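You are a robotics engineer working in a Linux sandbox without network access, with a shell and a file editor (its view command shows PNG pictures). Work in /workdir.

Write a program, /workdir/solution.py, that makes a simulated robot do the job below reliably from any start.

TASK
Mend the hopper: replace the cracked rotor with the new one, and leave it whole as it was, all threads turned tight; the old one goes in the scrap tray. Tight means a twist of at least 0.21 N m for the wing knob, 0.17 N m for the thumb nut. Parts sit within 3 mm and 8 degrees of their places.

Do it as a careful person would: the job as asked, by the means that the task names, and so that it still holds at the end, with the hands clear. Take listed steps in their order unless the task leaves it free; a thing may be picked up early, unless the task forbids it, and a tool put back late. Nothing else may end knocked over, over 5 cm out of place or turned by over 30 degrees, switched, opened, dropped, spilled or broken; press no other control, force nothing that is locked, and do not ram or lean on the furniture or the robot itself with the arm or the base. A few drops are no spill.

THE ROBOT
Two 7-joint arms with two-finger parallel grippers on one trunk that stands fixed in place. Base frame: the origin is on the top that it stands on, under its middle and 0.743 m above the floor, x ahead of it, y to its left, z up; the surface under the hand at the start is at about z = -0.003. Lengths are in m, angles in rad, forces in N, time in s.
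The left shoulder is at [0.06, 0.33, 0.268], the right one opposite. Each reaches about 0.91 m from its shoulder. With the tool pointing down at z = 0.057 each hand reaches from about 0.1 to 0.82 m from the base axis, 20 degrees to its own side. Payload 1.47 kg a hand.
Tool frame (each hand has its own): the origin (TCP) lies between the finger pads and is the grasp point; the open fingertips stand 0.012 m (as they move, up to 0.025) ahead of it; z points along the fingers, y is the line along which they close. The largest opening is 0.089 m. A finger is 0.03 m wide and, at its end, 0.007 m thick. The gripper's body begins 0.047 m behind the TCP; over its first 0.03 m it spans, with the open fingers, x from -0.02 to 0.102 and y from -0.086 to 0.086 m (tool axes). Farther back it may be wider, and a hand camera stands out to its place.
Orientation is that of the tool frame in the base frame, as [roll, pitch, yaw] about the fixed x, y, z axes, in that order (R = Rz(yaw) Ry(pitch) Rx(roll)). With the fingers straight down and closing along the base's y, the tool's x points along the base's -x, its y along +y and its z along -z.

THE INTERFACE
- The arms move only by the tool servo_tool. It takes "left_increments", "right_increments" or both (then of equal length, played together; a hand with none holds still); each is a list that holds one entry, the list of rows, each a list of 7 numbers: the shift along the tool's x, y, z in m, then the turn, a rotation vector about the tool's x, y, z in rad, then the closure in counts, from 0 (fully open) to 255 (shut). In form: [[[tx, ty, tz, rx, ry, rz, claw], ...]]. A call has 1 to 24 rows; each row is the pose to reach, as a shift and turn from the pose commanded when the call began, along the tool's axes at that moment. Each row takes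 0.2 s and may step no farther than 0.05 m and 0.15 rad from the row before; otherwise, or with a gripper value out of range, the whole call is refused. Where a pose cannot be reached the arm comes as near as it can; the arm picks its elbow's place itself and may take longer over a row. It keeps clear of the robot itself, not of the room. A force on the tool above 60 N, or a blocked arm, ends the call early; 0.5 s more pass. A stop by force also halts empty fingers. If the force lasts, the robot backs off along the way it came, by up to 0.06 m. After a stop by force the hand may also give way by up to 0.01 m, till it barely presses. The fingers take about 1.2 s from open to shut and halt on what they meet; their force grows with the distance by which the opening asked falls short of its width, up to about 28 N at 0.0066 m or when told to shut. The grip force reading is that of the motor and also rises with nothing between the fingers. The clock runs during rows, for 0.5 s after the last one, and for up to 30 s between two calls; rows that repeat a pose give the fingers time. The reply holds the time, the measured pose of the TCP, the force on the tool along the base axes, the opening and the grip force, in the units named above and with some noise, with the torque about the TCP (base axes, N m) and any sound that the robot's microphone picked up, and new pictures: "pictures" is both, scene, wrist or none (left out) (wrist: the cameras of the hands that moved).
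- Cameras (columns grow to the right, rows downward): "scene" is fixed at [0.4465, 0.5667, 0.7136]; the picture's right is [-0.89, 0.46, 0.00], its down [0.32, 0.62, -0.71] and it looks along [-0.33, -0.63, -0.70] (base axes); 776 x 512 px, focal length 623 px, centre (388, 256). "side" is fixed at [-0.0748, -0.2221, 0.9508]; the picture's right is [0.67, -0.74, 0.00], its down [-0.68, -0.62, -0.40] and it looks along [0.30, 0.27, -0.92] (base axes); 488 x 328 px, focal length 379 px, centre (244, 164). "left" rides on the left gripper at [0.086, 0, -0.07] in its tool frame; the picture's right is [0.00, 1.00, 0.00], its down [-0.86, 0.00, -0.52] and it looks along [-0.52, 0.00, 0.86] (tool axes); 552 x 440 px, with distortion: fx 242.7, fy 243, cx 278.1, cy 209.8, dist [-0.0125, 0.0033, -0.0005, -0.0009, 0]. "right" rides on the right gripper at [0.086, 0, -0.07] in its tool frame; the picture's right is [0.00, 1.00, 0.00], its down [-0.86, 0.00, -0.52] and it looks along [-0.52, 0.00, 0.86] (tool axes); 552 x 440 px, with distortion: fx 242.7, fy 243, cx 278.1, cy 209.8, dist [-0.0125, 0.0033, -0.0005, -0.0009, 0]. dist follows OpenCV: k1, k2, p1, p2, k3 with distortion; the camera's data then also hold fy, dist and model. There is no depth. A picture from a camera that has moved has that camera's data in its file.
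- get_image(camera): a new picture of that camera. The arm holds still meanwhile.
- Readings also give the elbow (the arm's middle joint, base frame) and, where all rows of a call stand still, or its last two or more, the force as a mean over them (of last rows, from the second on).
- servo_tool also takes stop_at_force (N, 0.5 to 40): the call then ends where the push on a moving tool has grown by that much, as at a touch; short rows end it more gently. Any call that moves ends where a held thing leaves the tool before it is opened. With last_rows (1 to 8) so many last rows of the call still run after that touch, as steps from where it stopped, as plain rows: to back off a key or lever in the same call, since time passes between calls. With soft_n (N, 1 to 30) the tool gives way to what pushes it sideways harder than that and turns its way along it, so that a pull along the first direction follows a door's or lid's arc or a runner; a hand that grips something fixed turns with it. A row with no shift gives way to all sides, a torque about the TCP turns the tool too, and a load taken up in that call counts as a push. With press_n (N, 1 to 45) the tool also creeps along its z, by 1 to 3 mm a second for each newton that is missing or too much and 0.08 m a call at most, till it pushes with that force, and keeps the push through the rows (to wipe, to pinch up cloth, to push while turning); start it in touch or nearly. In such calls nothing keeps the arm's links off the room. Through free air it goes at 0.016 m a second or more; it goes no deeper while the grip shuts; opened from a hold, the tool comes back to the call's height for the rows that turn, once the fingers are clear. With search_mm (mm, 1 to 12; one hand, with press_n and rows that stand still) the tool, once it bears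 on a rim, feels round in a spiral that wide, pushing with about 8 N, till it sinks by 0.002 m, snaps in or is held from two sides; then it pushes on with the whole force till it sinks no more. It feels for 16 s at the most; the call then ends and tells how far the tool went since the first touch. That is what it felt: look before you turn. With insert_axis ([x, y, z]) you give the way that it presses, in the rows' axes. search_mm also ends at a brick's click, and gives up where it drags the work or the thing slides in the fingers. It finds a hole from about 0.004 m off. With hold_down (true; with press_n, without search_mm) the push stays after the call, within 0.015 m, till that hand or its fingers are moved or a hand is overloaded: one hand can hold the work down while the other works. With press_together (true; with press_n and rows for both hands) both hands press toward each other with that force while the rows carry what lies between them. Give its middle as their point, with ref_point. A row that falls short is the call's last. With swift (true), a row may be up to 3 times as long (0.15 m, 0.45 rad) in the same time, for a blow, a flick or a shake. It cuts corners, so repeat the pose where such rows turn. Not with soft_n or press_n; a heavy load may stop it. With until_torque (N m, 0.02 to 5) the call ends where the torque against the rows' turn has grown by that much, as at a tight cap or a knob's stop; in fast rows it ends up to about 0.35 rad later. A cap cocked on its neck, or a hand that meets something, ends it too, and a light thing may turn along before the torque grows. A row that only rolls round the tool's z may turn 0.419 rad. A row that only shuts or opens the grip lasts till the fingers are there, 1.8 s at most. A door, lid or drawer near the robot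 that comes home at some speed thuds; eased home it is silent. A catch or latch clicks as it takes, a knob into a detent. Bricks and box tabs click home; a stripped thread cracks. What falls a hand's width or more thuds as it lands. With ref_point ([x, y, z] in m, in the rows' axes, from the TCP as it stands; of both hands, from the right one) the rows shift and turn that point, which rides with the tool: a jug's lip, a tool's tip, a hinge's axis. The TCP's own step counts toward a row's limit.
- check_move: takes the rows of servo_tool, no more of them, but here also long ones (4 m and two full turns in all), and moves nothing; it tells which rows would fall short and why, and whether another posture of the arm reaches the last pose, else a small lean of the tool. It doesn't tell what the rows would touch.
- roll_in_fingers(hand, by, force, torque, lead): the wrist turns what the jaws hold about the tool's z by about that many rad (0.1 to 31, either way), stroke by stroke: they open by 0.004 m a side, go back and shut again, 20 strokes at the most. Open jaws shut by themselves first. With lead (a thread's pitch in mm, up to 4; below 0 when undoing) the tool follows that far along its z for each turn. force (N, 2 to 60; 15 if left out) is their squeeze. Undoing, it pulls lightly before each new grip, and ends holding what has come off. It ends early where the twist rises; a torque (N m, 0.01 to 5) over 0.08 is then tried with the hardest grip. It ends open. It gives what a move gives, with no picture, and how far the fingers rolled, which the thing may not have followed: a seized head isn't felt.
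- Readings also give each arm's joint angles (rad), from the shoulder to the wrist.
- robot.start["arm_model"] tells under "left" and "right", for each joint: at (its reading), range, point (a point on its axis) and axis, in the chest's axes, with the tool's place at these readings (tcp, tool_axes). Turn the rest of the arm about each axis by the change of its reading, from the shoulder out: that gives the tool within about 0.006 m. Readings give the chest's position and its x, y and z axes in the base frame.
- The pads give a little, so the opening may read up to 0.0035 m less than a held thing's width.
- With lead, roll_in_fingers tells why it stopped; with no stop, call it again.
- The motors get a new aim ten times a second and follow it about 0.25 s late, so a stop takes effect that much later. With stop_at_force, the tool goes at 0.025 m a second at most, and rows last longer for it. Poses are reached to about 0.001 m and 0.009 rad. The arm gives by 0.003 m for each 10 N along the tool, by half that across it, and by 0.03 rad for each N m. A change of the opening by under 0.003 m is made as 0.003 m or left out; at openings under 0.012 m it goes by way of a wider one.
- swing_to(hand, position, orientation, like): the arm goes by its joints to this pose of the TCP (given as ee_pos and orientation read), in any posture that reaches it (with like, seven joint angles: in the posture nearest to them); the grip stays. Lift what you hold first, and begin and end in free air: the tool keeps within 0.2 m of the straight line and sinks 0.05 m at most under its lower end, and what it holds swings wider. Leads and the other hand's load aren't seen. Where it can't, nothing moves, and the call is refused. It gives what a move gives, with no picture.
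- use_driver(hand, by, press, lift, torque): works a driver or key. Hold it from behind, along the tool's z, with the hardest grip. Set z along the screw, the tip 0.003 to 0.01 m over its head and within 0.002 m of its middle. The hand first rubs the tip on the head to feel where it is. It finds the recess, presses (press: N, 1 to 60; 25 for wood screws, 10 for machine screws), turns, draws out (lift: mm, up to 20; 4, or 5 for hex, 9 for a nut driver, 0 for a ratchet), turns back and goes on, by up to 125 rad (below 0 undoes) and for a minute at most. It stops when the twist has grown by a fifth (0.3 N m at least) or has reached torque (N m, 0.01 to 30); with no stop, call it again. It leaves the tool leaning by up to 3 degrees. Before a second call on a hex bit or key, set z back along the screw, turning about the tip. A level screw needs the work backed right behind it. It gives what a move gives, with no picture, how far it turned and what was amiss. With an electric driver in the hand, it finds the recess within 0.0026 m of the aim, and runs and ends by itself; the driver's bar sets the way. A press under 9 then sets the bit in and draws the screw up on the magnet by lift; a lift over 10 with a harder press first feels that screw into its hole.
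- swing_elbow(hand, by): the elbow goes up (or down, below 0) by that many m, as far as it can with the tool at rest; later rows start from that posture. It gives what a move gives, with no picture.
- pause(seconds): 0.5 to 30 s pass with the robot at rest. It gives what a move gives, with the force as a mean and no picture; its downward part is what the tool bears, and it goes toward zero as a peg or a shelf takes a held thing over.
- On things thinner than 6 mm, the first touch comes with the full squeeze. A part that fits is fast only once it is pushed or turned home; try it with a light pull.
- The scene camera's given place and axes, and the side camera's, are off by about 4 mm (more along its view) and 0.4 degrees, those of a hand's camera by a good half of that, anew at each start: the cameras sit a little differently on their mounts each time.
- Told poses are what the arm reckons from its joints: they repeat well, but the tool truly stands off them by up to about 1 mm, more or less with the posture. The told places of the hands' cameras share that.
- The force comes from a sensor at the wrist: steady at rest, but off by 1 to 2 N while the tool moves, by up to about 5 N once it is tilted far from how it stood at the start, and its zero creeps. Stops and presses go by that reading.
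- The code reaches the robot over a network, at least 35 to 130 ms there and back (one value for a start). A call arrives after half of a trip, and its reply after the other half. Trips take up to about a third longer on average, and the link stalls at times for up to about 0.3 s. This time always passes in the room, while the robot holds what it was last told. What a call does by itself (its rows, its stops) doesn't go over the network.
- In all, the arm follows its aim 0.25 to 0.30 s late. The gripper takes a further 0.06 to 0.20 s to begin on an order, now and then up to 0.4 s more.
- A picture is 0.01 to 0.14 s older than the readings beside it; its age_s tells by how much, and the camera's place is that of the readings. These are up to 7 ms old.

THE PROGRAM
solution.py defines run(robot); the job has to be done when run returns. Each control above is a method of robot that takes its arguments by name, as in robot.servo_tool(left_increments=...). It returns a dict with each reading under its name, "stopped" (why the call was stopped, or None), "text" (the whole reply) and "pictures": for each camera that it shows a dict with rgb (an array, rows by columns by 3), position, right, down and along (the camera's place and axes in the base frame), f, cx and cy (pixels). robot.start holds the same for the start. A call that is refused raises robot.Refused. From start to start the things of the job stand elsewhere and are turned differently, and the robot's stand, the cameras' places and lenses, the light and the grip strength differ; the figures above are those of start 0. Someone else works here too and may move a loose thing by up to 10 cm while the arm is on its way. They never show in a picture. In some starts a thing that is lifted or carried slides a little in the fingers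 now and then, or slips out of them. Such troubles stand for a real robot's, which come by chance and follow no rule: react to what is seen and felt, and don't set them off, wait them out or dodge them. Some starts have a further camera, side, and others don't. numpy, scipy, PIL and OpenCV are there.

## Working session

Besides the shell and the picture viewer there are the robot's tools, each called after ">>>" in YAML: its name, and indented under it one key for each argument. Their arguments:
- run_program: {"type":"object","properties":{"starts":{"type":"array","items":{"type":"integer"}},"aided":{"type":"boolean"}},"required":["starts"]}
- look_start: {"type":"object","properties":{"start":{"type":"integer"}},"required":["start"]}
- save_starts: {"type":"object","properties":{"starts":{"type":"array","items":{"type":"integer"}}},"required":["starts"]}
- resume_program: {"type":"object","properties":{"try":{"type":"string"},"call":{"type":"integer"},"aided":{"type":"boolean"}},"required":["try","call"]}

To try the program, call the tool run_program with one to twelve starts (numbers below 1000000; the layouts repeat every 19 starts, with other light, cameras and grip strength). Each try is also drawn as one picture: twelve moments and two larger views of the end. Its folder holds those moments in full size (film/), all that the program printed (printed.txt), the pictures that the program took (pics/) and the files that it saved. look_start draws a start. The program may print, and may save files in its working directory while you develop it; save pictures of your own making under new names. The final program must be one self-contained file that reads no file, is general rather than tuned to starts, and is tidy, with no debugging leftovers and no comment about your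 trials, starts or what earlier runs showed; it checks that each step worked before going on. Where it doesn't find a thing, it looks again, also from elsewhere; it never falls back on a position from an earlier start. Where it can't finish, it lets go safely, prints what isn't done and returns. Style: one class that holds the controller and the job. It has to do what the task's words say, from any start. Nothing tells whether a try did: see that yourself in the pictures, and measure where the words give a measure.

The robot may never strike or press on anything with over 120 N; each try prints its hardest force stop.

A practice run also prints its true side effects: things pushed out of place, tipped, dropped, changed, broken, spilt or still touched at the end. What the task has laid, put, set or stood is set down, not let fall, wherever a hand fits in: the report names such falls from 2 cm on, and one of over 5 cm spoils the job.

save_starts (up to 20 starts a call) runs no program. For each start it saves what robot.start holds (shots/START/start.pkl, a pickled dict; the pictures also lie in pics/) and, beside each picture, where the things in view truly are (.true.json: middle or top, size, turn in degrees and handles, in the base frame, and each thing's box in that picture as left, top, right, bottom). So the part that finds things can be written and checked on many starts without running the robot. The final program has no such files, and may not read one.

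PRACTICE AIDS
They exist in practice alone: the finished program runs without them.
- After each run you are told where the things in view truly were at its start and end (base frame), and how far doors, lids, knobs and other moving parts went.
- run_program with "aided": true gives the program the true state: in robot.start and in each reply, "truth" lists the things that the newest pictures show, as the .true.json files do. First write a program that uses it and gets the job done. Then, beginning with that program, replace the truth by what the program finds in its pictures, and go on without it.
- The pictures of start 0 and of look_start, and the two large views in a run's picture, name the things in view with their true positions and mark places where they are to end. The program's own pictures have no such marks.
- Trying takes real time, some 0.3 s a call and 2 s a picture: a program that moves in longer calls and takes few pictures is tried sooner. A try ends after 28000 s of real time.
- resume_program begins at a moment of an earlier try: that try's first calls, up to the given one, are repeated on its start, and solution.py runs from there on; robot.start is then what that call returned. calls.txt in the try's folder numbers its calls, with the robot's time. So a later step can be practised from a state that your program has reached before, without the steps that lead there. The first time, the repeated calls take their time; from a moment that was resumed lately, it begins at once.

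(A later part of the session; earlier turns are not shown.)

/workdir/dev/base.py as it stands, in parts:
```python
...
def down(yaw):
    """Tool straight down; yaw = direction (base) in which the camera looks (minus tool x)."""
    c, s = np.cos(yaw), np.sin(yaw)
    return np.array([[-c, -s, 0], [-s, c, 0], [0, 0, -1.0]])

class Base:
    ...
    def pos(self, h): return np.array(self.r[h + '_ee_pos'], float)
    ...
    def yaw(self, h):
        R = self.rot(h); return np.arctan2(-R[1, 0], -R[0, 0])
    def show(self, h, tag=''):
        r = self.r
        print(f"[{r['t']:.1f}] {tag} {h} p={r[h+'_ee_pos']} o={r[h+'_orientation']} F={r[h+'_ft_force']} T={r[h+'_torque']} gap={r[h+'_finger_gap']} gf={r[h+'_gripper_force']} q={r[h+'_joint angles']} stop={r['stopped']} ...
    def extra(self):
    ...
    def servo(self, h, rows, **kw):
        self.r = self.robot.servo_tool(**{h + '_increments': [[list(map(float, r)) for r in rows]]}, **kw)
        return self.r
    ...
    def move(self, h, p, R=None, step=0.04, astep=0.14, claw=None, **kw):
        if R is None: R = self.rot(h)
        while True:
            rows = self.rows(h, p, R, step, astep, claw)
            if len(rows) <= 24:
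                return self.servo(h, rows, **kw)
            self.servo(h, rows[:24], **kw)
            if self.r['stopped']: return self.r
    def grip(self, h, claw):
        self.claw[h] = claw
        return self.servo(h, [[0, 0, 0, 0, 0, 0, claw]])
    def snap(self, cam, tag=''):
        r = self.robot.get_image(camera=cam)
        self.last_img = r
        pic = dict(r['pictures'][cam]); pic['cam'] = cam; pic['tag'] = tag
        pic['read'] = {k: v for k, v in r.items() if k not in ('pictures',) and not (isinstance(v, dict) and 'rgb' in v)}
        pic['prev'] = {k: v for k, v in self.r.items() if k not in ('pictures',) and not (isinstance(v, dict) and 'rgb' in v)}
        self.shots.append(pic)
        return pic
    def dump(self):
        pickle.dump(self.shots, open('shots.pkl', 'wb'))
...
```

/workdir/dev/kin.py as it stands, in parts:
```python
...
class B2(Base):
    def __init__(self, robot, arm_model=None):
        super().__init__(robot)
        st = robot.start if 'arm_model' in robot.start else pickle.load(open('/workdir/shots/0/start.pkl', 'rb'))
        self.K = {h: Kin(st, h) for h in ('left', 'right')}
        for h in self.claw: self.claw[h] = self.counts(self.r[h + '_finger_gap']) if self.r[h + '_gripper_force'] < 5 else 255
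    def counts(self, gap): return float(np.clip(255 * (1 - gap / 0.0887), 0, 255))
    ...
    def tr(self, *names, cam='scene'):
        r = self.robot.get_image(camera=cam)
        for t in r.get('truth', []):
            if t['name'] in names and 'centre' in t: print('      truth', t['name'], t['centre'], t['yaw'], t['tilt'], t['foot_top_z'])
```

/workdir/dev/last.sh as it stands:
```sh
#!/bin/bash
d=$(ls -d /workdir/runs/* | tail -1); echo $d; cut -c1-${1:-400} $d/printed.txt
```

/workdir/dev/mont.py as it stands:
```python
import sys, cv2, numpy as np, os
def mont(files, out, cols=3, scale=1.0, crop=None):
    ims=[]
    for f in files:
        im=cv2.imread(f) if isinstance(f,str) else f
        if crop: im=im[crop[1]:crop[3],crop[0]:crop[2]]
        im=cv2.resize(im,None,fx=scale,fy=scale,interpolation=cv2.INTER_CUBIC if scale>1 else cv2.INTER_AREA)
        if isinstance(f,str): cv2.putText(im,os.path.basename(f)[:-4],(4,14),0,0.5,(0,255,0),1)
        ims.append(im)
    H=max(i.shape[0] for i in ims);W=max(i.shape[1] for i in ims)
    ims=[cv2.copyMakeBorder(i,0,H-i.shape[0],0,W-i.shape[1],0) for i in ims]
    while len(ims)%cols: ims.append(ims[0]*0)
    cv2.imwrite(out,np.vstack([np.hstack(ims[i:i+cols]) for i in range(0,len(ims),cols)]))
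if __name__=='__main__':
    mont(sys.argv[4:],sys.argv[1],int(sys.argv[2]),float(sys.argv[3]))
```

>>> resume_program:
  try: "008_start0"
  call: 168
  aided: true

```text
start 0: the program ran to its end; ended at 449 s after 54 calls; force stops 0; side effects: hopper nut1 is still touched; picture: runs/009_start0/film.png
truly, at the start (base frame, m): hopper base middle [0.211, 0.012, 0.038], turned -83.0 degrees; rotor middle [0.268, 0.227, 0.009], turned -66.0 degrees; hopper bowl middle [0.211, 0.012, 0.082], turned -83.0 degrees; wing knob middle [0.211, 0.012, 0.079], turned -83.0 degrees; thumb nut middle [0.2, 0.106, 0.057], turned -83.0 degrees; thumb nut middle [0.222, -0.083, 0.057], turned -83.0 degrees; cracked rotor middle [0.211, 0.012, 0.058], turned -83.0 degrees; scrap tray top [0.242, -0.232, 0.001], turned -91.0 degrees; leaflet middle [0.48, -0.043, 0.135], turned -94.0 degrees; scrap tray middle [0.242, -0.232, 0.009], turned -91.0 degrees
truly, at the end (base frame, m): hopper base middle [0.211, 0.012, 0.038], turned -83.0 degrees; rotor middle [0.268, 0.227, 0.009], turned -66.0 degrees; hopper bowl middle [0.211, 0.012, 0.082], turned -83.0 degrees; wing knob middle [0.211, 0.012, 0.079], turned -83.0 degrees; thumb nut middle [0.2, 0.106, 0.057], turned -83.0 degrees; thumb nut middle [0.222, -0.083, 0.057], turned -16.0 degrees; cracked rotor middle [0.211, 0.012, 0.058], turned -83.0 degrees; scrap tray top [0.242, -0.232, 0.001], turned -91.0 degrees; scrap tray middle [0.242, -0.232, 0.009], turned -91.0 degrees; leaflet middle [0.48, -0.043, 0.135], turned -94.0 degrees
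nut [0.2, 0.106, 0.057] -83.0 0 [0.05, 0.064]
      truth thumb nut [0.222, -0.083, 0.057] -13.0 0 [0.05, 0.064]
[400.9] goal 0.32 base 0.01 left p=[0.2216, -0.083, 0.0792] o=[3.141, 0.0, -1.849] F=[-0.4, -0.1, 0.6] T=[0.04, -0.03, 0.11] gap=0.0231 gf=27.9 q=[0.88, 0.162, 0.318, 2.33, -0.082, 0.66, -0.59] stop=None
      truth thumb nut [0.2, 0.106, 0.057] -83.0 0 [0.05, 0.064]
      truth thumb nut [0.222, -0.083, 0.057] -13.0 0 [0.05, 0.064]
[0.09, -0.1, 0.19] 0.0228 28.2
[0.07, -0.1, 0.24] 0.0228 28.2
[0.08, -0.11, 0.22] 0.0231 28.9
[0.03, -0.1, 0.21] 0.0231 27.1
[0.06, -0.07, 0.17] 0.0231 27.8
[0.11, -0.12, 0.13] 0.0231 28.1
[0.1, -0.11, 0.12] 0.0231 27.8
[0.05, -0.07, 0.11] 0.0231 27.9
[0.04, -0.02, 0.08] 0.0231 27.8
[0.07, -0.03, 0.05] 0.0228 27.8
[0.07, -0.06, -0.04] 0.0228 27.5
[0.03, -0.03, 0.04] 0.0228 28.0
[0.08, -0.04, 0.14] 0.0224 28.1
[0.04, -0.05, 0.19] 0.0228 27.9
[433.9] roll {'by': 0.6, 'torque': 0.3, 'lead': 1.0} left p=[0.2218, -0.0832, 0.0792] o=[3.141, 0.003, -1.044] F=[-0.2, -0.4, 0.4] T=[0.06, -0.03, 0.0] gap=0.0347 gf=0.0 q=[0.913, 0.162, 0.284, 2.325, -0.073, 0.665, 0.208] stop=None
     ['fingers rolled: 0.593', 'strokes: 1']
      truth thumb nut [0.2, 0.106, 0.057] -83.0 0 [0.05, 0.064]
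      truth thumb nut [0.222, -0.083, 0.057] -15.0 0 [0.05, 0.064]
[439.6]  left p=[0.221, -0.0832, 0.0994] o=[-3.14, 0.0, -1.047] F=[0.0, -0.6, 0.2] T=[0.09, -0.01, 0.0] gap=0.0116 gf=0.0 q=[0.908, 0.113, 0.293, 2.316, -0.052, 0.719, 0.192] stop=None
[441.6] touch left p=[0.2215, -0.0836, 0.0895] o=[-3.14, 0.002, -1.047] F=[-0.2, -0.2, 1.0] T=[0.06, -0.01, 0.0] gap=0.0116 gf=0.2 q=[0.908, 0.138, 0.291, 2.32, -0.065, 0.691, 0.199] stop=stopped in row 7 (left hand): the force on the tool changed by as much as was asked; the commanded pose now lies on the row's line, as far along as the tool got
[444.8] press left p=[0.2204, -0.0849, 0.0892] o=[-3.14, 0.0, -1.051] F=[-10.6, 16.8, 38.9] T=[0.34, 0.2, 0.15] gap=0.0068 gf=0.0 q=[0.908, 0.141, 0.295, 2.318, -0.066, 0.691, 0.199] stop=None
[448.8] press turn left p=[0.2233, -0.0904, 0.0893] o=[-3.133, -0.006, -1.745] F=[-4.2, 5.1, 38.5] T=[0.59, 0.26, -0.04] gap=0.0065 gf=0.0 q=[0.824, 0.159, 0.38, 2.302, -0.101, 0.684, -0.469] stop=None
["left joints allow a turn about the tool's z of: [3.142, -3.665]"]
      truth hopper base [0.211, 0.012, 0.038] -83.0 0 [-0.003, 0.078]
      truth thumb nut [0.2, 0.106, 0.057] -83.0 0 [0.05, 0.064]
      truth thumb nut [0.222, -0.083, 0.057] -16.0 0 [0.05, 0.064]
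```

```bash
cd /workdir; dev/last.sh 700 | sed -e 's/ q=\[[^]]*\]//' | grep -v "thumb nut \[0.2, 0.10"
```

```text
/workdir/runs/009_start0
[377.8] goal 0.2 base 0.16 left p=[0.2215, -0.0833, 0.0788] o=[-3.138, 0.003, -1.059] F=[-0.6, 0.0, 0.5] T=[0.01, -0.04, 0.01] gap=0.0228 gf=27.8 stop=stopped in row 2 (left hand): the torque grew by the amount asked; the commanded pose is now the measured one
      truth thumb nut [0.222, -0.083, 0.057] -12.0 0 [0.05, 0.064]
[386.0] goal 0.24 base -0.01 left p=[0.2213, -0.0834, 0.0795] o=[-3.14, 0.002, -1.852] F=[-0.6, -0.5, 0.3] T=[0.07, -0.08, 0.1] gap=0.0231 gf=27.7 stop=None
      truth thumb nut [0.222, -0.083, 0.057] -13.0 0 [0.05, 0.064]
[392.4] goal 0.28 base 0.09 left p=[0.2212, -0.0827, 0.0792] o=[3.14, 0.002, -1.059] F=[-0.6, -0.4, 0.4] T=[0.03, -0.02, -0.02] gap=0.0228 gf=28.0 stop=stopped in row 2 (left hand): the torque grew by the amount asked; the commanded pose is now the measured one
      truth thumb nut [0.222, -0.083, 0.057] -13.0 0 [0.05, 0.064]
[400.9] goal 0.32 base 0.01 left p=[0.2216, -0.083, 0.0792] o=[3.141, 0.0, -1.849] F=[-0.4, -0.1, 0.6] T=[0.04, -0.03, 0.11] gap=0.0231 gf=27.9 stop=None
      truth thumb nut [0.222, -0.083, 0.057] -13.0 0 [0.05, 0.064]
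[0.09, -0.1, 0.19] 0.0228 28.2
[0.07, -0.1, 0.24] 0.0228 28.2
[0.08, -0.11, 0.22] 0.0231 28.9
[0.03, -0.1, 0.21] 0.0231 27.1
[0.06, -0.07, 0.17] 0.0231 27.8
[0.11, -0.12, 0.13] 0.0231 28.1
[0.1, -0.11, 0.12] 0.0231 27.8
[0.05, -0.07, 0.11] 0.0231 27.9
[0.04, -0.02, 0.08] 0.0231 27.8
[0.07, -0.03, 0.05] 0.0228 27.8
[0.07, -0.06, -0.04] 0.0228 27.5
[0.03, -0.03, 0.04] 0.0228 28.0
[0.08, -0.04, 0.14] 0.0224 28.1
[0.04, -0.05, 0.19] 0.0228 27.9
[433.9] roll {'by': 0.6, 'torque': 0.3, 'lead': 1.0} left p=[0.2218, -0.0832, 0.0792] o=[3.141, 0.003, -1.044] F=[-0.2, -0.4, 0.4] T=[0.06, -0.03, 0.0] gap=0.0347 gf=0.0 stop=None
     ['fingers rolled: 0.593', 'strokes: 1']
      truth thumb nut [0.222, -0.083, 0.057] -15.0 0 [0.05, 0.064]
[439.6]  left p=[0.221, -0.0832, 0.0994] o=[-3.14, 0.0, -1.047] F=[0.0, -0.6, 0.2] T=[0.09, -0.01, 0.0] gap=0.0116 gf=0.0 stop=None
[441.6] touch left p=[0.2215, -0.0836, 0.0895] o=[-3.14, 0.002, -1.047] F=[-0.2, -0.2, 1.0] T=[0.06, -0.01, 0.0] gap=0.0116 gf=0.2 stop=stopped in row 7 (left hand): the force on the tool changed by as much as was asked; the commanded pose now lies on the row's line, as far along as the tool got
[444.8] press left p=[0.2204, -0.0849, 0.0892] o=[-3.14, 0.0, -1.051] F=[-10.6, 16.8, 38.9] T=[0.34, 0.2, 0.15] gap=0.0068 gf=0.0 stop=None
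[448.8] press turn left p=[0.2233, -0.0904, 0.0893] o=[-3.133, -0.006, -1.745] F=[-4.2, 5.1, 38.5] T=[0.59, 0.26, -0.04] gap=0.0065 gf=0.0 stop=None
["left joints allow a turn about the tool's z of: [3.142, -3.665]"]
      truth hopper base [0.211, 0.012, 0.038] -83.0 0 [-0.003, 0.078]
      truth thumb nut [0.222, -0.083, 0.057] -16.0 0 [0.05, 0.064]
```

```bash
cd /workdir; cat > dev/e9.py <<'EOF'
def run(robot):
    b = B2(robot); t0 = time.time()
    h = 'left'; Y = np.radians(97); b.claw[h] = 200
    c = np.array([0.211, 0.012]); u = np.array([np.cos(Y), np.sin(Y)]); v = np.array([u[1], -u[0]])
    def put(xy, z, claw):
        b.move(h, [*xy, b.pos(h)[2]]); b.move(h, [*xy, z + 0.008])
        b.move(h, [*xy, z - 0.01], step=0.003, stop_at_force=2); b.show(h, 'put')
        b.grip(h, claw); b.snap(h, 'put'); b.move(h, b.pos(h) + [0, 0, 0.05]); b.snap(h, 'put5'); b.move(h, [*xy, 0.17])
    b.move(h, b.pos(h) + [0, 0, 0.03]); b.snap(h, 'nut held')
    put([0.32, -0.10], 0.026, 150)
    n = [0.2, 0.106]
    b.move(h, [*n, 0.17], down(Y - 0.4)); b.snap(h, 'over nut A')
    b.move(h, [*n, 0.10], claw=160); b.move(h, [*n, 0.079], step=0.01, stop_at_force=5); b.show(h); b.move(h, [*n, 0.079], down(Y - 0.4))
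    b.grip(h, 255); b.show(h)
    for k in range(6):
        b.servo(h, [[0, 0, 0, 0, 0, -0.04, 255]]); print(b.r[h + '_torque'])
    b.servo(h, [[0, 0, 0, 0, 0, -0.28, 255], [0, 0, 0, 0, 0, -0.56, 255]]); b.show(h); b.tr('thumb nut')
    for k in range(22):
        rows = []
        for i in range(3):
            z = -0.00011 * i
            rows += [[0, 0, z, 0, 0, 0.01, 172], [0, 0, z, 0, 0, 0.41, 172], [0, 0, z, 0, 0, 0.82, 172], [0, 0, z, 0, 0, 0.81, 200],
                     [0, 0, z, 0, 0, 0.41, 200], [0, 0, z - 0.00011, 0, 0, 0, 200]]
        if k > 15: rows += [[0, 0, z - 0.0011, 0, 0, 0, 200]] * 3
        b.servo(h, rows); b.claw[h] = 200
        if k > 15:
            b.show(h, f'strokes {k}')
            if abs(b.r[h + '_ft_force'][2]) < 0.8: break
            b.servo(h, [[0, 0, 0.001, 0, 0, 0, 200]])
    b.move(h, b.pos(h) + [0, 0, 0.015], step=0.005, stop_at_force=4); b.show(h)
    b.move(h, [*n, 0.17]); b.snap(h, 'nut A held')
    put([0.33, 0.12], 0.026, 150)
    for y, off in ((Y, 0), (Y + 1.57, 0), (Y, -0.095), (Y - 1.57, 0)):
        b.move(h, [*(c + off * u), 0.16], down(y), claw=0); b.snap(h, 'bowl no nuts')
    g = c + 0.058 * v
    b.move(h, [*g, 0.17], down(Y), claw=190); b.snap(h, 'rim')
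    b.move(h, [*g, 0.125], step=0.01, stop_at_force=5); b.show(h); b.snap(h, 'rim')
    b.grip(h, 255); b.show(h, 'bowl grip'); b.snap(h, 'rim'); b.tr('hopper bowl', 'hopper base')
    for dz in (0.003, 0.005, 0.01):
        b.move(h, b.pos(h) + [0, 0, dz], step=0.003); b.show(h, 'lift'); b.tr('hopper bowl', 'hopper base')
    b.snap(h, 'bowl lifted')
    b.move(h, b.pos(h) + [0, 0, 0.04], step=0.01); b.show(h, 'lift'); b.snap(h, 'bowl lifted'); b.tr('hopper bowl', 'hopper base')
    b.dump()
EOF
cat dev/base.py dev/kin.py dev/e9.py > solution.py
```

```text
(no output)
```

>>> resume_program:
  try: "006_start0"
  call: 77
  aided: true

```text
start 0: the program ran to its end; ended at 350 s after 83 calls; force stops 0; side effects: hopper bowl is still touched; picture: runs/010_start0/film.png
truly, at the start (base frame, m): hopper base middle [0.211, 0.012, 0.038], turned -83.0 degrees; rotor middle [0.268, 0.227, 0.009], turned -66.0 degrees; hopper bowl middle [0.211, 0.012, 0.082], turned -83.0 degrees; wing knob middle [0.211, 0.012, 0.079], turned -83.0 degrees; thumb nut middle [0.2, 0.106, 0.057], turned -83.0 degrees; thumb nut middle [0.222, -0.083, 0.057], turned -83.0 degrees; cracked rotor middle [0.211, 0.012, 0.058], turned -83.0 degrees; scrap tray top [0.242, -0.232, 0.001], turned -91.0 degrees; leaflet middle [0.48, -0.043, 0.135], turned -94.0 degrees; scrap tray middle [0.242, -0.232, 0.009], turned -91.0 degrees
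truly, at the end (base frame, m): hopper base middle [0.211, 0.012, 0.038], turned -83.0 degrees; rotor middle [0.268, 0.227, 0.009], turned -66.0 degrees; hopper bowl middle [0.213, 0.012, 0.14], turned -83.0 degrees; wing knob middle [0.211, 0.012, 0.079], turned -83.0 degrees; thumb nut middle [0.331, 0.12, 0.004], turned 136.0 degrees; thumb nut middle [0.32, -0.099, 0.004], turned 147.0 degrees; cracked rotor middle [0.211, 0.012, 0.058], turned -83.0 degrees; scrap tray top [0.242, -0.232, 0.001], turned -91.0 degrees; leaflet middle [0.48, -0.043, 0.135], turned -94.0 degrees; scrap tray middle [0.242, -0.232, 0.009], turned -91.0 degrees
0.02, -0.05, 0.0] gap=0.0228 gf=18.2 q=[1.007, -0.468, 0.007, 2.941, 0.003, 0.668, -0.038] stop=None
[314.5]  left p=[0.1997, 0.1068, 0.1008] o=[-3.14, 0.0, -1.049] F=[-0.5, -0.3, -0.5] T=[0.04, -0.07, -0.01] gap=0.0228 gf=18.2 q=[1.005, -0.524, 0.009, 2.923, 0.005, 0.742, -0.04] stop=None
[321.8] put left p=[0.3306, 0.1196, 0.0258] o=[-3.14, 0.0, -1.049] F=[-0.4, -0.3, -0.4] T=[0.05, -0.06, -0.01] gap=0.0228 gf=17.7 q=[0.859, 0.038, -0.194, 2.709, 0.016, 0.396, -0.398] stop=stopped in row 5 (left hand): the force on the tool changed by as much as was asked; the commanded pose now lies on the row's line, as far along as the tool got
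[342.6]  left p=[0.2684, 0.0187, 0.1247] o=[3.137, 0.0, -1.452] F=[-0.1, -0.4, 0.4] T=[0.05, -0.02, 0.01] gap=0.0231 gf=0.1 q=[0.801, -0.159, 0.176, 2.534, 0.047, 0.766, -0.508] stop=None
[344.2] bowl grip left p=[0.268, 0.0191, 0.1244] o=[3.135, 0.0, -1.445] F=[-1.7, -0.2, 0.5] T=[0.03, 0.01, -0.1] gap=0.0054 gf=26.4 q=[0.801, -0.159, 0.178, 2.536, 0.049, 0.766, -0.504] stop=None
      truth hopper base [0.211, 0.012, 0.038] -83.0 0 [-0.003, 0.078]
      truth hopper bowl [0.212, 0.012, 0.082] -83.0 1 [0.046, 0.118]
[345.3] lift left p=[0.2681, 0.0187, 0.1267] o=[3.138, -0.002, -1.449] F=[-2.9, -0.3, -1.5] T=[0.07, 0.08, -0.05] gap=0.0054 gf=27.1 q=[0.801, -0.166, 0.178, 2.534, 0.047, 0.77, -0.504] stop=None
      truth hopper base [0.211, 0.012, 0.038] -83.0 0 [-0.003, 0.078]
      truth hopper bowl [0.212, 0.012, 0.084] -83.0 0 [0.048, 0.12]
[346.5] lift left p=[0.2679, 0.0185, 0.1312] o=[3.14, -0.004, -1.449] F=[-3.1, -0.4, -1.8] T=[0.03, 0.08, -0.07] gap=0.0054 gf=27.1 q=[0.803, -0.176, 0.178, 2.531, 0.049, 0.782, -0.506] stop=None
      truth hopper base [0.211, 0.012, 0.038] -83.0 0 [-0.003, 0.078]
      truth hopper bowl [0.212, 0.012, 0.089] -83.0 0 [0.053, 0.124]
[348.0] lift left p=[0.2683, 0.0186, 0.1422] o=[-3.138, -0.005, -1.447] F=[-0.3, -0.2, -1.3] T=[0.04, -0.13, -0.01] gap=0.0054 gf=27.3 q=[0.801, -0.201, 0.18, 2.519, 0.047, 0.815, -0.501] stop=None
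      truth hopper base [0.211, 0.012, 0.038] -83.0 0 [-0.003, 0.078]
      truth hopper bowl [0.212, 0.011, 0.099] -83.0 0 [0.063, 0.135]
[349.9] lift left p=[0.2688, 0.0187, 0.1833] o=[3.14, 0.0, -1.447] F=[-0.2, -0.2, -0.9] T=[0.03, -0.11, 0.0] gap=0.0054 gf=27.1 q=[0.799, -0.265, 0.173, 2.449, 0.058, 0.958, -0.513] stop=None
      truth hopper base [0.211, 0.012, 0.038] -83.0 0 [-0.003, 0.078]
      truth hopper bowl [0.213, 0.012, 0.14] -83.0 0 [0.105, 0.175]
```

```bash
cd /workdir; dev/last.sh 700 | sed -e 's/ q=\[[^]]*\]//' 
```

```text
/workdir/runs/010_start0
[201.0] put left p=[0.3194, -0.0999, 0.0269] o=[-3.14, -0.002, -1.052] F=[0.0, 0.2, 0.3] T=[-0.01, -0.02, 0.0] gap=0.0231 gf=17.8 stop=stopped in row 4 (left hand): the force on the tool changed by as much as was asked; the commanded pose now lies on the row's line, as far along as the tool got
[210.3]  left p=[0.1996, 0.1057, 0.0783] o=[3.138, 0.002, -1.85] F=[-0.1, -0.1, 0.3] T=[0.02, -0.03, 0.0] gap=0.0337 gf=0.0 stop=None
[213.4]  left p=[0.1998, 0.1067, 0.0784] o=[-3.136, 0.0, -1.85] F=[-2.6, 1.1, 0.7] T=[-0.02, -0.01, -0.06] gap=0.0231 gf=28.3 stop=None
[0.01, 0.0, -0.05]
[0.0, 0.0, -0.04]
[0.0, -0.02, -0.1]
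[0.05, -0.04, -0.07]
[-0.02, -0.03, -0.08]
[0.01, 0.05, -0.04]
[219.6]  left p=[0.1994, 0.1064, 0.0785] o=[-3.14, 0.0, -1.044] F=[-0.4, 0.3, 0.6] T=[-0.04, -0.02, 0.02] gap=0.0224 gf=28.2 stop=None
      truth thumb nut [0.2, 0.106, 0.057] -44.0 0 [0.05, 0.064]
      truth thumb nut [0.32, -0.099, 0.004] 147.0 0 [-0.003, 0.011]
[294.4] strokes 16 left p=[0.1997, 0.1063, 0.0835] o=[-3.14, -0.002, -1.049] F=[0.9, -0.7, -2.8] T=[-0.02, -0.04, 0.02] gap=0.0231 gf=18.4 stop=None
[300.2] strokes 17 left p=[0.1997, 0.1064, 0.0841] o=[3.141, -0.003, -1.047] F=[0.5, -1.1, -2.6] T=[0.01, -0.03, 0.01] gap=0.0228 gf=17.7 stop=None
[306.7] strokes 18 left p=[0.1996, 0.1066, 0.0838] o=[3.14, 0.0, -1.049] F=[-2.8, -0.8, -2.3] T=[-0.02, -0.08, 0.01] gap=0.0231 gf=17.6 stop=None
[313.2] strokes 19 left p=[0.1999, 0.1066, 0.0854] o=[-3.14, 0.0, -1.049] F=[-0.3, -0.1, 0.3] T=[0.02, -0.05, 0.0] gap=0.0228 gf=18.2 stop=None
[314.5]  left p=[0.1997, 0.1068, 0.1008] o=[-3.14, 0.0, -1.049] F=[-0.5, -0.3, -0.5] T=[0.04, -0.07, -0.01] gap=0.0228 gf=18.2 stop=None
[321.8] put left p=[0.3306, 0.1196, 0.0258] o=[-3.14, 0.0, -1.049] F=[-0.4, -0.3, -0.4] T=[0.05, -0.06, -0.01] gap=0.0228 gf=17.7 stop=stopped in row 5 (left hand): the force on the tool changed by as much as was asked; the commanded pose now lies on the row's line, as far along as the tool got
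[342.6]  left p=[0.2684, 0.0187, 0.1247] o=[3.137, 0.0, -1.452] F=[-0.1, -0.4, 0.4] T=[0.05, -0.02, 0.01] gap=0.0231 gf=0.1 stop=None
[344.2] bowl grip left p=[0.268, 0.0191, 0.1244] o=[3.135, 0.0, -1.445] F=[-1.7, -0.2, 0.5] T=[0.03, 0.01, -0.1] gap=0.0054 gf=26.4 stop=None
      truth hopper base [0.211, 0.012, 0.038] -83.0 0 [-0.003, 0.078]
      truth hopper bowl [0.212, 0.012, 0.082] -83.0 1 [0.046, 0.118]
[345.3] lift left p=[0.2681, 0.0187, 0.1267] o=[3.138, -0.002, -1.449] F=[-2.9, -0.3, -1.5] T=[0.07, 0.08, -0.05] gap=0.0054 gf=27.1 stop=None
      truth hopper base [0.211, 0.012, 0.038] -83.0 0 [-0.003, 0.078]
      truth hopper bowl [0.212, 0.012, 0.084] -83.0 0 [0.048, 0.12]
[346.5] lift left p=[0.2679, 0.0185, 0.1312] o=[3.14, -0.004, -1.449] F=[-3.1, -0.4, -1.8] T=[0.03, 0.08, -0.07] gap=0.0054 gf=27.1 stop=None
      truth hopper base [0.211, 0.012, 0.038] -83.0 0 [-0.003, 0.078]
      truth hopper bowl [0.212, 0.012, 0.089] -83.0 0 [0.053, 0.124]
[348.0] lift left p=[0.2683, 0.0186, 0.1422] o=[-3.138, -0.005, -1.447] F=[-0.3, -0.2, -1.3] T=[0.04, -0.13, -0.01] gap=0.0054 gf=27.3 stop=None
      truth hopper base [0.211, 0.012, 0.038] -83.0 0 [-0.003, 0.078]
      truth hopper bowl [0.212, 0.011, 0.099] -83.0 0 [0.063, 0.135]
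[349.9] lift left p=[0.2688, 0.0187, 0.1833] o=[3.14, 0.0, -1.447] F=[-0.2, -0.2, -0.9] T=[0.03, -0.11, 0.0] gap=0.0054 gf=27.1 stop=None
      truth hopper base [0.211, 0.012, 0.038] -83.0 0 [-0.003, 0.078]
      truth hopper bowl [0.213, 0.012, 0.14] -83.0 0 [0.105, 0.175]
```

```bash
cd /workdir/runs/010_start0; python3 -c "
import sys,pickle,cv2; sys.path.insert(0,'/workdir/dev')
from mont import mont
S=pickle.load(open('shots.pkl','rb'))
print([(i,s['tag']) for i,s in enumerate(S)])
def im(i):
    a=S[i]['rgb'][:,:,::-1].copy(); cv2.putText(a,f\"{i} {S[i]['tag']}\",(5,15),0,0.5,(0,255,0)); return a
mont([im(i) for i in (0,1,2,3,7,8,13,14,15)],'/workdir/pics/a.png',3,1.1)
"
```

```text
[(0, 'nut held'), (1, 'put'), (2, 'put5'), (3, 'over nut A'), (4, 'nut A held'), (5, 'put'), (6, 'put5'), (7, 'bowl no nuts'), (8, 'bowl no nuts'), (9, 'bowl no nuts'), (10, 'bowl no nuts'), (11, 'rim'), (12, 'rim'), (13, 'rim'), (14, 'bowl lifted'), (15, 'bowl lifted')]
```

View /workdir/pics/a.png

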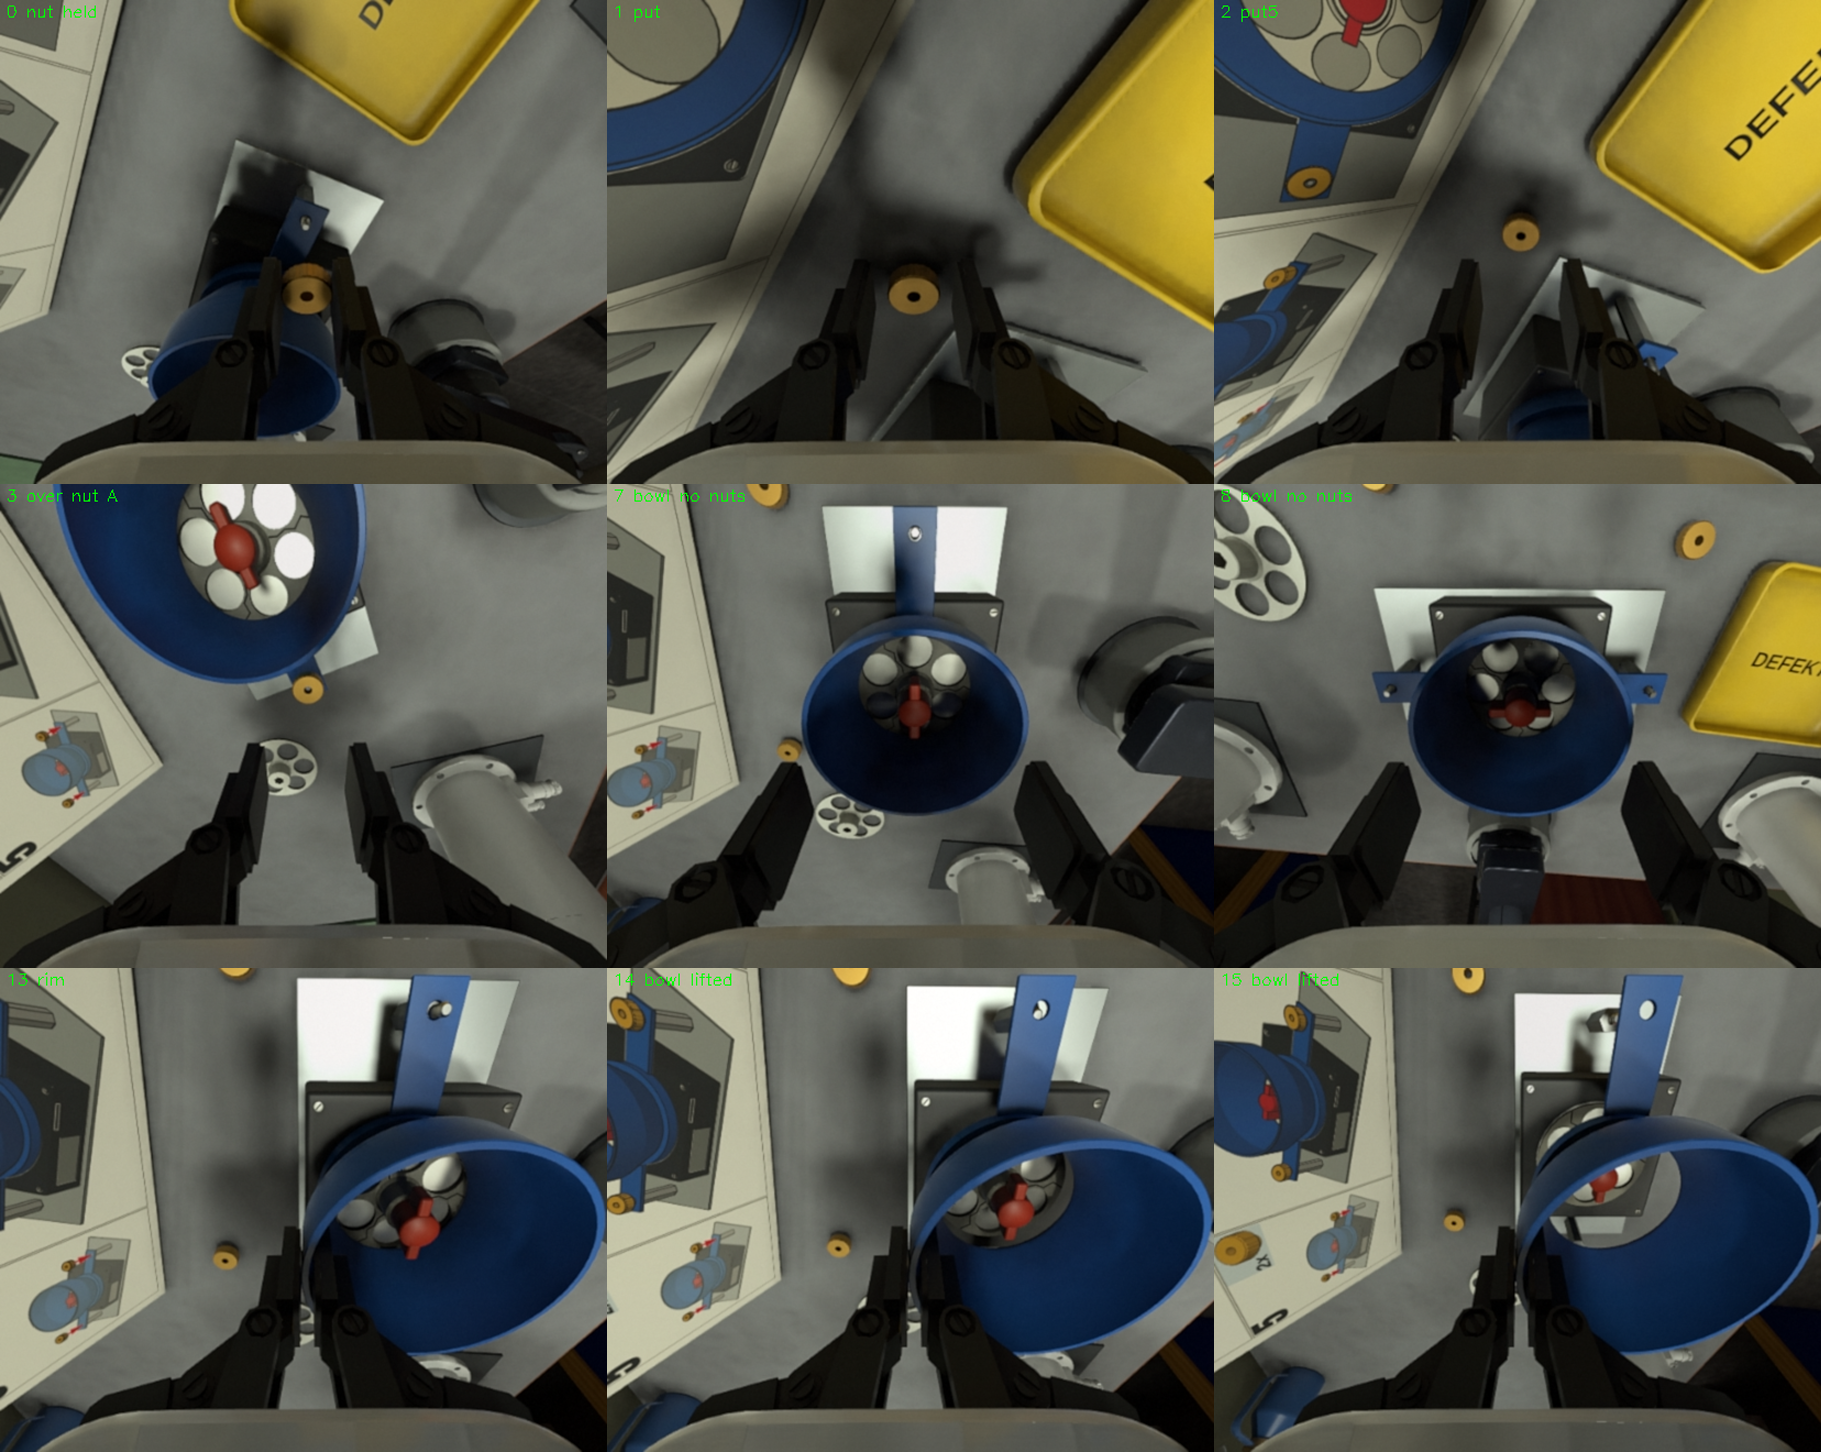

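```bash
cd /workdir; tail -1 runs/010_start0/calls.txt; cat > dev/e10.py <<'EOF'
def run(robot):
    b = B2(robot); t0 = time.time()
    h = 'left'; Y = np.radians(97); b.claw[h] = 255
    c = np.array([0.211, 0.012]); u = np.array([np.cos(Y), np.sin(Y)]); v = np.array([u[1], -u[0]])
    def put(xy, z, claw, up=0.17):
        b.move(h, [*xy, b.pos(h)[2]]); b.move(h, [*xy, z + 0.008])
        b.move(h, [*xy, z - 0.01], step=0.003, stop_at_force=2); b.show(h, 'put')
        b.grip(h, claw); b.snap(h, 'put'); b.move(h, b.pos(h) + [0, 0, 0.05]); b.snap(h, 'put5'); b.move(h, [*xy, up])
    b.move(h, b.pos(h) + [0, 0, 0.02]); b.move(h, [0.36, 0.25, 0.2])
    put([0.42, 0.40], 0.075, 190); b.tr('hopper bowl', cam=h)
    b.move(h, [0.36, 0.40, 0.17], claw=0); b.snap(h, 'bowl on table')
    b.move(h, [*c, 0.2], down(Y - 1.57)); b.snap(h, 'no bowl')
    b.move(h, [*c, 0.14], down(Y - 1.57)); b.snap(h, 'no bowl')
    b.move(h, [*c, 0.14], down(Y)); b.snap(h, 'no bowl')
    b.move(h, [*c, 0.10], down(Y), claw=120, step=0.01); b.move(h, [*c, 0.099], down(Y)); b.snap(h, 'knob')
    b.grip(h, 255); b.show(h, 'knob grip'); b.snap(h, 'knob')
    for k in range(12):
        b.servo(h, [[0, 0, 0, 0, 0, -0.06, 255]]); print(b.r[h + '_torque'], b.r[h + '_finger_gap'])
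    b.tr('wing knob', 'hopper base', cam=h); b.snap(h, 'knob')
    b.grip(h, 100)
    ky = [t for t in robot.get_image(camera=h)['truth'] if t['name'] == 'wing knob'][0]['yaw']; ky = np.radians(ky) % np.pi
    z = 0.099
    for k in range(22):
        b.move(h, [*c, z], down(b.yaw(h) - 0.5)) if k else None
        p0 = b.pos(h); rows = b.rows(h, [*c, z], down(ky - 0.3 if 0 else ky), astep=0.14)
        w = rows[-1][5]; n = int(np.ceil(abs(w) / 0.4))
        b.servo(h, [[0, 0, 0, 0, 0, w * (i + 1) / n, 100] for i in range(n)])
        b.move(h, [*c, z], down(ky))
        b.grip(h, 205)
        b.servo(h, [[0, 0, -0.0005 * i / 8, 0, 0, -np.pi * i / 8, 205] for i in range(1, 9)] + [[0, 0, -0.0015, 0, 0, -np.pi, 205]] * 3); b.show(h, k)
        z += 0.0005
        if k % 3 == 0: b.tr('wing knob', 'hopper base', cam=h)
        if abs(b.r[h + '_ft_force'][2]) < 0.8 and k > 4: break
        b.servo(h, [[0, 0, 0.001, 0, 0, 0, 205]]); b.grip(h, 100)
    b.tr('wing knob', 'hopper base', cam=h)
    b.move(h, b.pos(h) + [0, 0, 0.015], step=0.005, stop_at_force=4); b.show(h); b.snap(h, 'knob held')
    b.move(h, [*c, 0.15], down(Y + 1.5)); b.snap(h, 'knob held')
    b.dump()
EOF
cat dev/base.py dev/kin.py dev/e10.py > solution.py
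```

```text
160 350.1 s get_image
```

>>> resume_program:
  try: "010_start0"
  call: 160
  aided: true

```text
start 0: the program ran to its end; ended at 508 s after 116 calls; force stops 0; side effects: hopper stirrer is still touched; picture: runs/011_start0/film.png
truly, at the start (base frame, m): hopper base middle [0.211, 0.012, 0.038], turned -83.0 degrees; rotor middle [0.268, 0.227, 0.009], turned -66.0 degrees; hopper bowl middle [0.211, 0.012, 0.082], turned -83.0 degrees; wing knob middle [0.211, 0.012, 0.079], turned -83.0 degrees; thumb nut middle [0.2, 0.106, 0.057], turned -83.0 degrees; thumb nut middle [0.222, -0.083, 0.057], turned -83.0 degrees; cracked rotor middle [0.211, 0.012, 0.058], turned -83.0 degrees; scrap tray top [0.242, -0.232, 0.001], turned -91.0 degrees; leaflet middle [0.48, -0.043, 0.135], turned -94.0 degrees; scrap tray middle [0.242, -0.232, 0.009], turned -91.0 degrees
truly, at the end (base frame, m): hopper base middle [0.212, 0.01, 0.083], turned 173.0 degrees; rotor middle [0.268, 0.227, 0.009], turned -66.0 degrees; hopper bowl middle [0.364, 0.393, 0.032], turned -83.0 degrees; wing knob middle [0.211, 0.011, 0.129], turned 162.0 degrees; thumb nut middle [0.331, 0.12, 0.004], turned 136.0 degrees; thumb nut middle [0.32, -0.099, 0.004], turned 147.0 degrees; cracked rotor middle [0.212, 0.01, 0.103], turned 173.0 degrees; scrap tray top [0.242, -0.232, 0.001], turned -91.0 degrees; leaflet middle [0.48, -0.043, 0.135], turned -94.0 degrees; scrap tray middle [0.242, -0.232, 0.009], turned -91.0 degrees
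05, 0.0] gap=0.0204 gf=14.9 q=[0.592, -0.201, 0.55, 2.637, 0.168, 0.684, 3.028] stop=None
[419.5] 2 left p=[0.2106, 0.0122, 0.101] o=[-3.138, -0.003, 2.033] F=[-3.0, 0.7, 1.4] T=[0.07, 0.05, 0.01] gap=0.0204 gf=15.4 q=[0.576, -0.204, 0.565, 2.634, 0.176, 0.693, 3.028] stop=None
[431.1] 3 left p=[0.2107, 0.0116, 0.1011] o=[3.14, 0.003, 2.033] F=[-1.4, -4.5, -2.9] T=[0.02, -0.01, -0.01] gap=0.0204 gf=17.0 q=[0.62, -0.204, 0.524, 2.637, 0.159, 0.684, 3.044] stop=None
      truth hopper base [0.211, 0.012, 0.038] -83.0 0 [-0.003, 0.078]
      truth wing knob [0.211, 0.012, 0.081] -85.0 0 [0.072, 0.091]
[443.6] 4 left p=[0.2104, 0.0126, 0.1013] o=[-3.14, 0.0, 2.037] F=[-2.9, -0.5, 0.1] T=[0.06, -0.02, -0.03] gap=0.0204 gf=17.1 q=[0.599, -0.206, 0.543, 2.637, 0.169, 0.688, 3.035] stop=None
[456.0] 5 left p=[0.2106, 0.0121, 0.1015] o=[3.141, 0.004, 2.031] F=[-0.6, -1.4, -2.8] T=[0.09, -0.04, 0.03] gap=0.0204 gf=17.8 q=[0.588, -0.209, 0.555, 2.639, 0.173, 0.686, 3.03] stop=None
[467.7] 6 left p=[0.2106, 0.0123, 0.1024] o=[3.14, 0.005, 2.026] F=[-0.1, -1.6, -3.0] T=[0.07, -0.04, 0.01] gap=0.0204 gf=17.8 q=[0.567, -0.216, 0.578, 2.639, 0.183, 0.688, 3.018] stop=None
      truth hopper base [0.211, 0.012, 0.038] -83.0 0 [-0.003, 0.078]
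      truth wing knob [0.211, 0.012, 0.083] 94.0 0 [0.073, 0.093]
[479.4] 7 left p=[0.2107, 0.0118, 0.1026] o=[3.139, 0.002, 2.026] F=[0.4, -1.3, -2.5] T=[0.08, -0.05, 0.02] gap=0.0204 gf=18.1 q=[0.613, -0.208, 0.529, 2.635, 0.161, 0.691, 3.035] stop=None
[490.8] 8 left p=[0.2107, 0.0123, 0.1036] o=[-3.14, 0.0, 2.028] F=[-3.0, -0.9, -1.2] T=[0.08, -0.01, -0.02] gap=0.0204 gf=17.3 q=[0.59, -0.213, 0.552, 2.634, 0.176, 0.698, 3.023] stop=None
[502.2] 9 left p=[0.2101, 0.0126, 0.1034] o=[-3.142, -0.005, 2.031] F=[-0.9, 2.3, -0.2] T=[0.1, -0.05, -0.02] gap=0.0204 gf=17.1 q=[0.572, -0.213, 0.567, 2.632, 0.178, 0.703, 3.025] stop=None
      truth hopper base [0.211, 0.012, 0.038] -83.0 0 [-0.003, 0.078]
      truth wing knob [0.211, 0.012, 0.084] -85.0 0 [0.074, 0.094]
      truth hopper base [0.211, 0.012, 0.038] -83.0 0 [-0.003, 0.078]
      truth wing knob [0.211, 0.012, 0.084] -85.0 0 [0.074, 0.094]
[503.4]  left p=[0.2095, 0.0134, 0.1034] o=[3.142, -0.005, 2.028] F=[-2.7, 4.9, 0.9] T=[0.18, 0.03, -0.02] gap=0.0204 gf=17.8 q=[0.572, -0.216, 0.571, 2.634, 0.18, 0.705, 3.023] stop=stopped in row 2 (left hand): the force on the tool changed by as much as was asked; the commanded pose now lies on the row's line, as far along as the tool got
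```

```bash
cd /workdir; dev/last.sh 700 | sed -e 's/ q=\[[^]]*\]//' 
```

```text
/workdir/runs/011_start0
[357.8] put left p=[0.4211, 0.3994, 0.0748] o=[3.14, 0.002, -1.447] F=[-0.6, 0.2, 0.4] T=[0.02, -0.1, 0.0] gap=0.0054 gf=26.9 stop=stopped in row 5 (left hand): the force on the tool changed by as much as was asked; the commanded pose now lies on the row's line, as far along as the tool got
      truth hopper bowl [0.364, 0.393, 0.032] -83.0 0 [-0.003, 0.067]
[376.7] knob grip left p=[0.2105, 0.0115, 0.0992] o=[-3.14, 0.005, -1.451] F=[-3.0, 0.4, 1.2] T=[0.02, -0.06, -0.01] gap=0.0204 gf=28.5 stop=None
[0.07, 0.03, -0.12] 0.0204
[0.05, -0.05, -0.1] 0.0204
[0.03, -0.05, -0.07] 0.0201
[0.06, -0.08, -0.06] 0.0204
[0.05, -0.06, -0.06] 0.0204
[0.08, 0.01, -0.11] 0.0204
[0.03, -0.04, -0.16] 0.0204
[0.07, -0.06, -0.17] 0.0204
[0.05, -0.07, -0.17] 0.0204
[0.08, -0.05, -0.13] 0.0204
[0.05, -0.02, -0.12] 0.0204
[0.05, -0.05, -0.1] 0.0204
      truth hopper base [0.211, 0.012, 0.038] -83.0 0 [-0.003, 0.078]
      truth wing knob [0.211, 0.012, 0.08] -64.0 0 [0.07, 0.089]
[395.6] 0 left p=[0.2102, 0.0128, 0.0993] o=[3.138, -0.004, 2.03] F=[-3.0, 0.4, 0.2] T=[0.03, 0.05, 0.0] gap=0.0204 gf=16.1 stop=None
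      truth hopper base [0.211, 0.012, 0.038] -83.0 0 [-0.003, 0.078]
      truth wing knob [0.211, 0.012, 0.08] 99.0 0 [0.07, 0.09]
[407.8] 1 left p=[0.2105, 0.0122, 0.1] o=[-3.141, 0.0, 2.026] F=[-0.7, -1.1, -2.2] T=[0.06, -0.05, 0.0] gap=0.0204 gf=14.9 stop=None
[419.5] 2 left p=[0.2106, 0.0122, 0.101] o=[-3.138, -0.003, 2.033] F=[-3.0, 0.7, 1.4] T=[0.07, 0.05, 0.01] gap=0.0204 gf=15.4 stop=None
[431.1] 3 left p=[0.2107, 0.0116, 0.1011] o=[3.14, 0.003, 2.033] F=[-1.4, -4.5, -2.9] T=[0.02, -0.01, -0.01] gap=0.0204 gf=17.0 stop=None
      truth hopper base [0.211, 0.012, 0.038] -83.0 0 [-0.003, 0.078]
      truth wing knob [0.211, 0.012, 0.081] -85.0 0 [0.072, 0.091]
[443.6] 4 left p=[0.2104, 0.0126, 0.1013] o=[-3.14, 0.0, 2.037] F=[-2.9, -0.5, 0.1] T=[0.06, -0.02, -0.03] gap=0.0204 gf=17.1 stop=None
[456.0] 5 left p=[0.2106, 0.0121, 0.1015] o=[3.141, 0.004, 2.031] F=[-0.6, -1.4, -2.8] T=[0.09, -0.04, 0.03] gap=0.0204 gf=17.8 stop=None
[467.7] 6 left p=[0.2106, 0.0123, 0.1024] o=[3.14, 0.005, 2.026] F=[-0.1, -1.6, -3.0] T=[0.07, -0.04, 0.01] gap=0.0204 gf=17.8 stop=None
      truth hopper base [0.211, 0.012, 0.038] -83.0 0 [-0.003, 0.078]
      truth wing knob [0.211, 0.012, 0.083] 94.0 0 [0.073, 0.093]
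[479.4] 7 left p=[0.2107, 0.0118, 0.1026] o=[3.139, 0.002, 2.026] F=[0.4, -1.3, -2.5] T=[0.08, -0.05, 0.02] gap=0.0204 gf=18.1 stop=None
[490.8] 8 left p=[0.2107, 0.0123, 0.1036] o=[-3.14, 0.0, 2.028] F=[-3.0, -0.9, -1.2] T=[0.08, -0.01, -0.02] gap=0.0204 gf=17.3 stop=None
[502.2] 9 left p=[0.2101, 0.0126, 0.1034] o=[-3.142, -0.005, 2.031] F=[-0.9, 2.3, -0.2] T=[0.1, -0.05, -0.02] gap=0.0204 gf=17.1 stop=None
      truth hopper base [0.211, 0.012, 0.038] -83.0 0 [-0.003, 0.078]
      truth wing knob [0.211, 0.012, 0.084] -85.0 0 [0.074, 0.094]
      truth hopper base [0.211, 0.012, 0.038] -83.0 0 [-0.003, 0.078]
      truth wing knob [0.211, 0.012, 0.084] -85.0 0 [0.074, 0.094]
[503.4]  left p=[0.2095, 0.0134, 0.1034] o=[3.142, -0.005, 2.028] F=[-2.7, 4.9, 0.9] T=[0.18, 0.03, -0.02] gap=0.0204 gf=17.8 stop=stopped in row 2 (left hand): the force on the tool changed by as much as was asked; the commanded pose now lies on the row's line, as far along as the tool got
```

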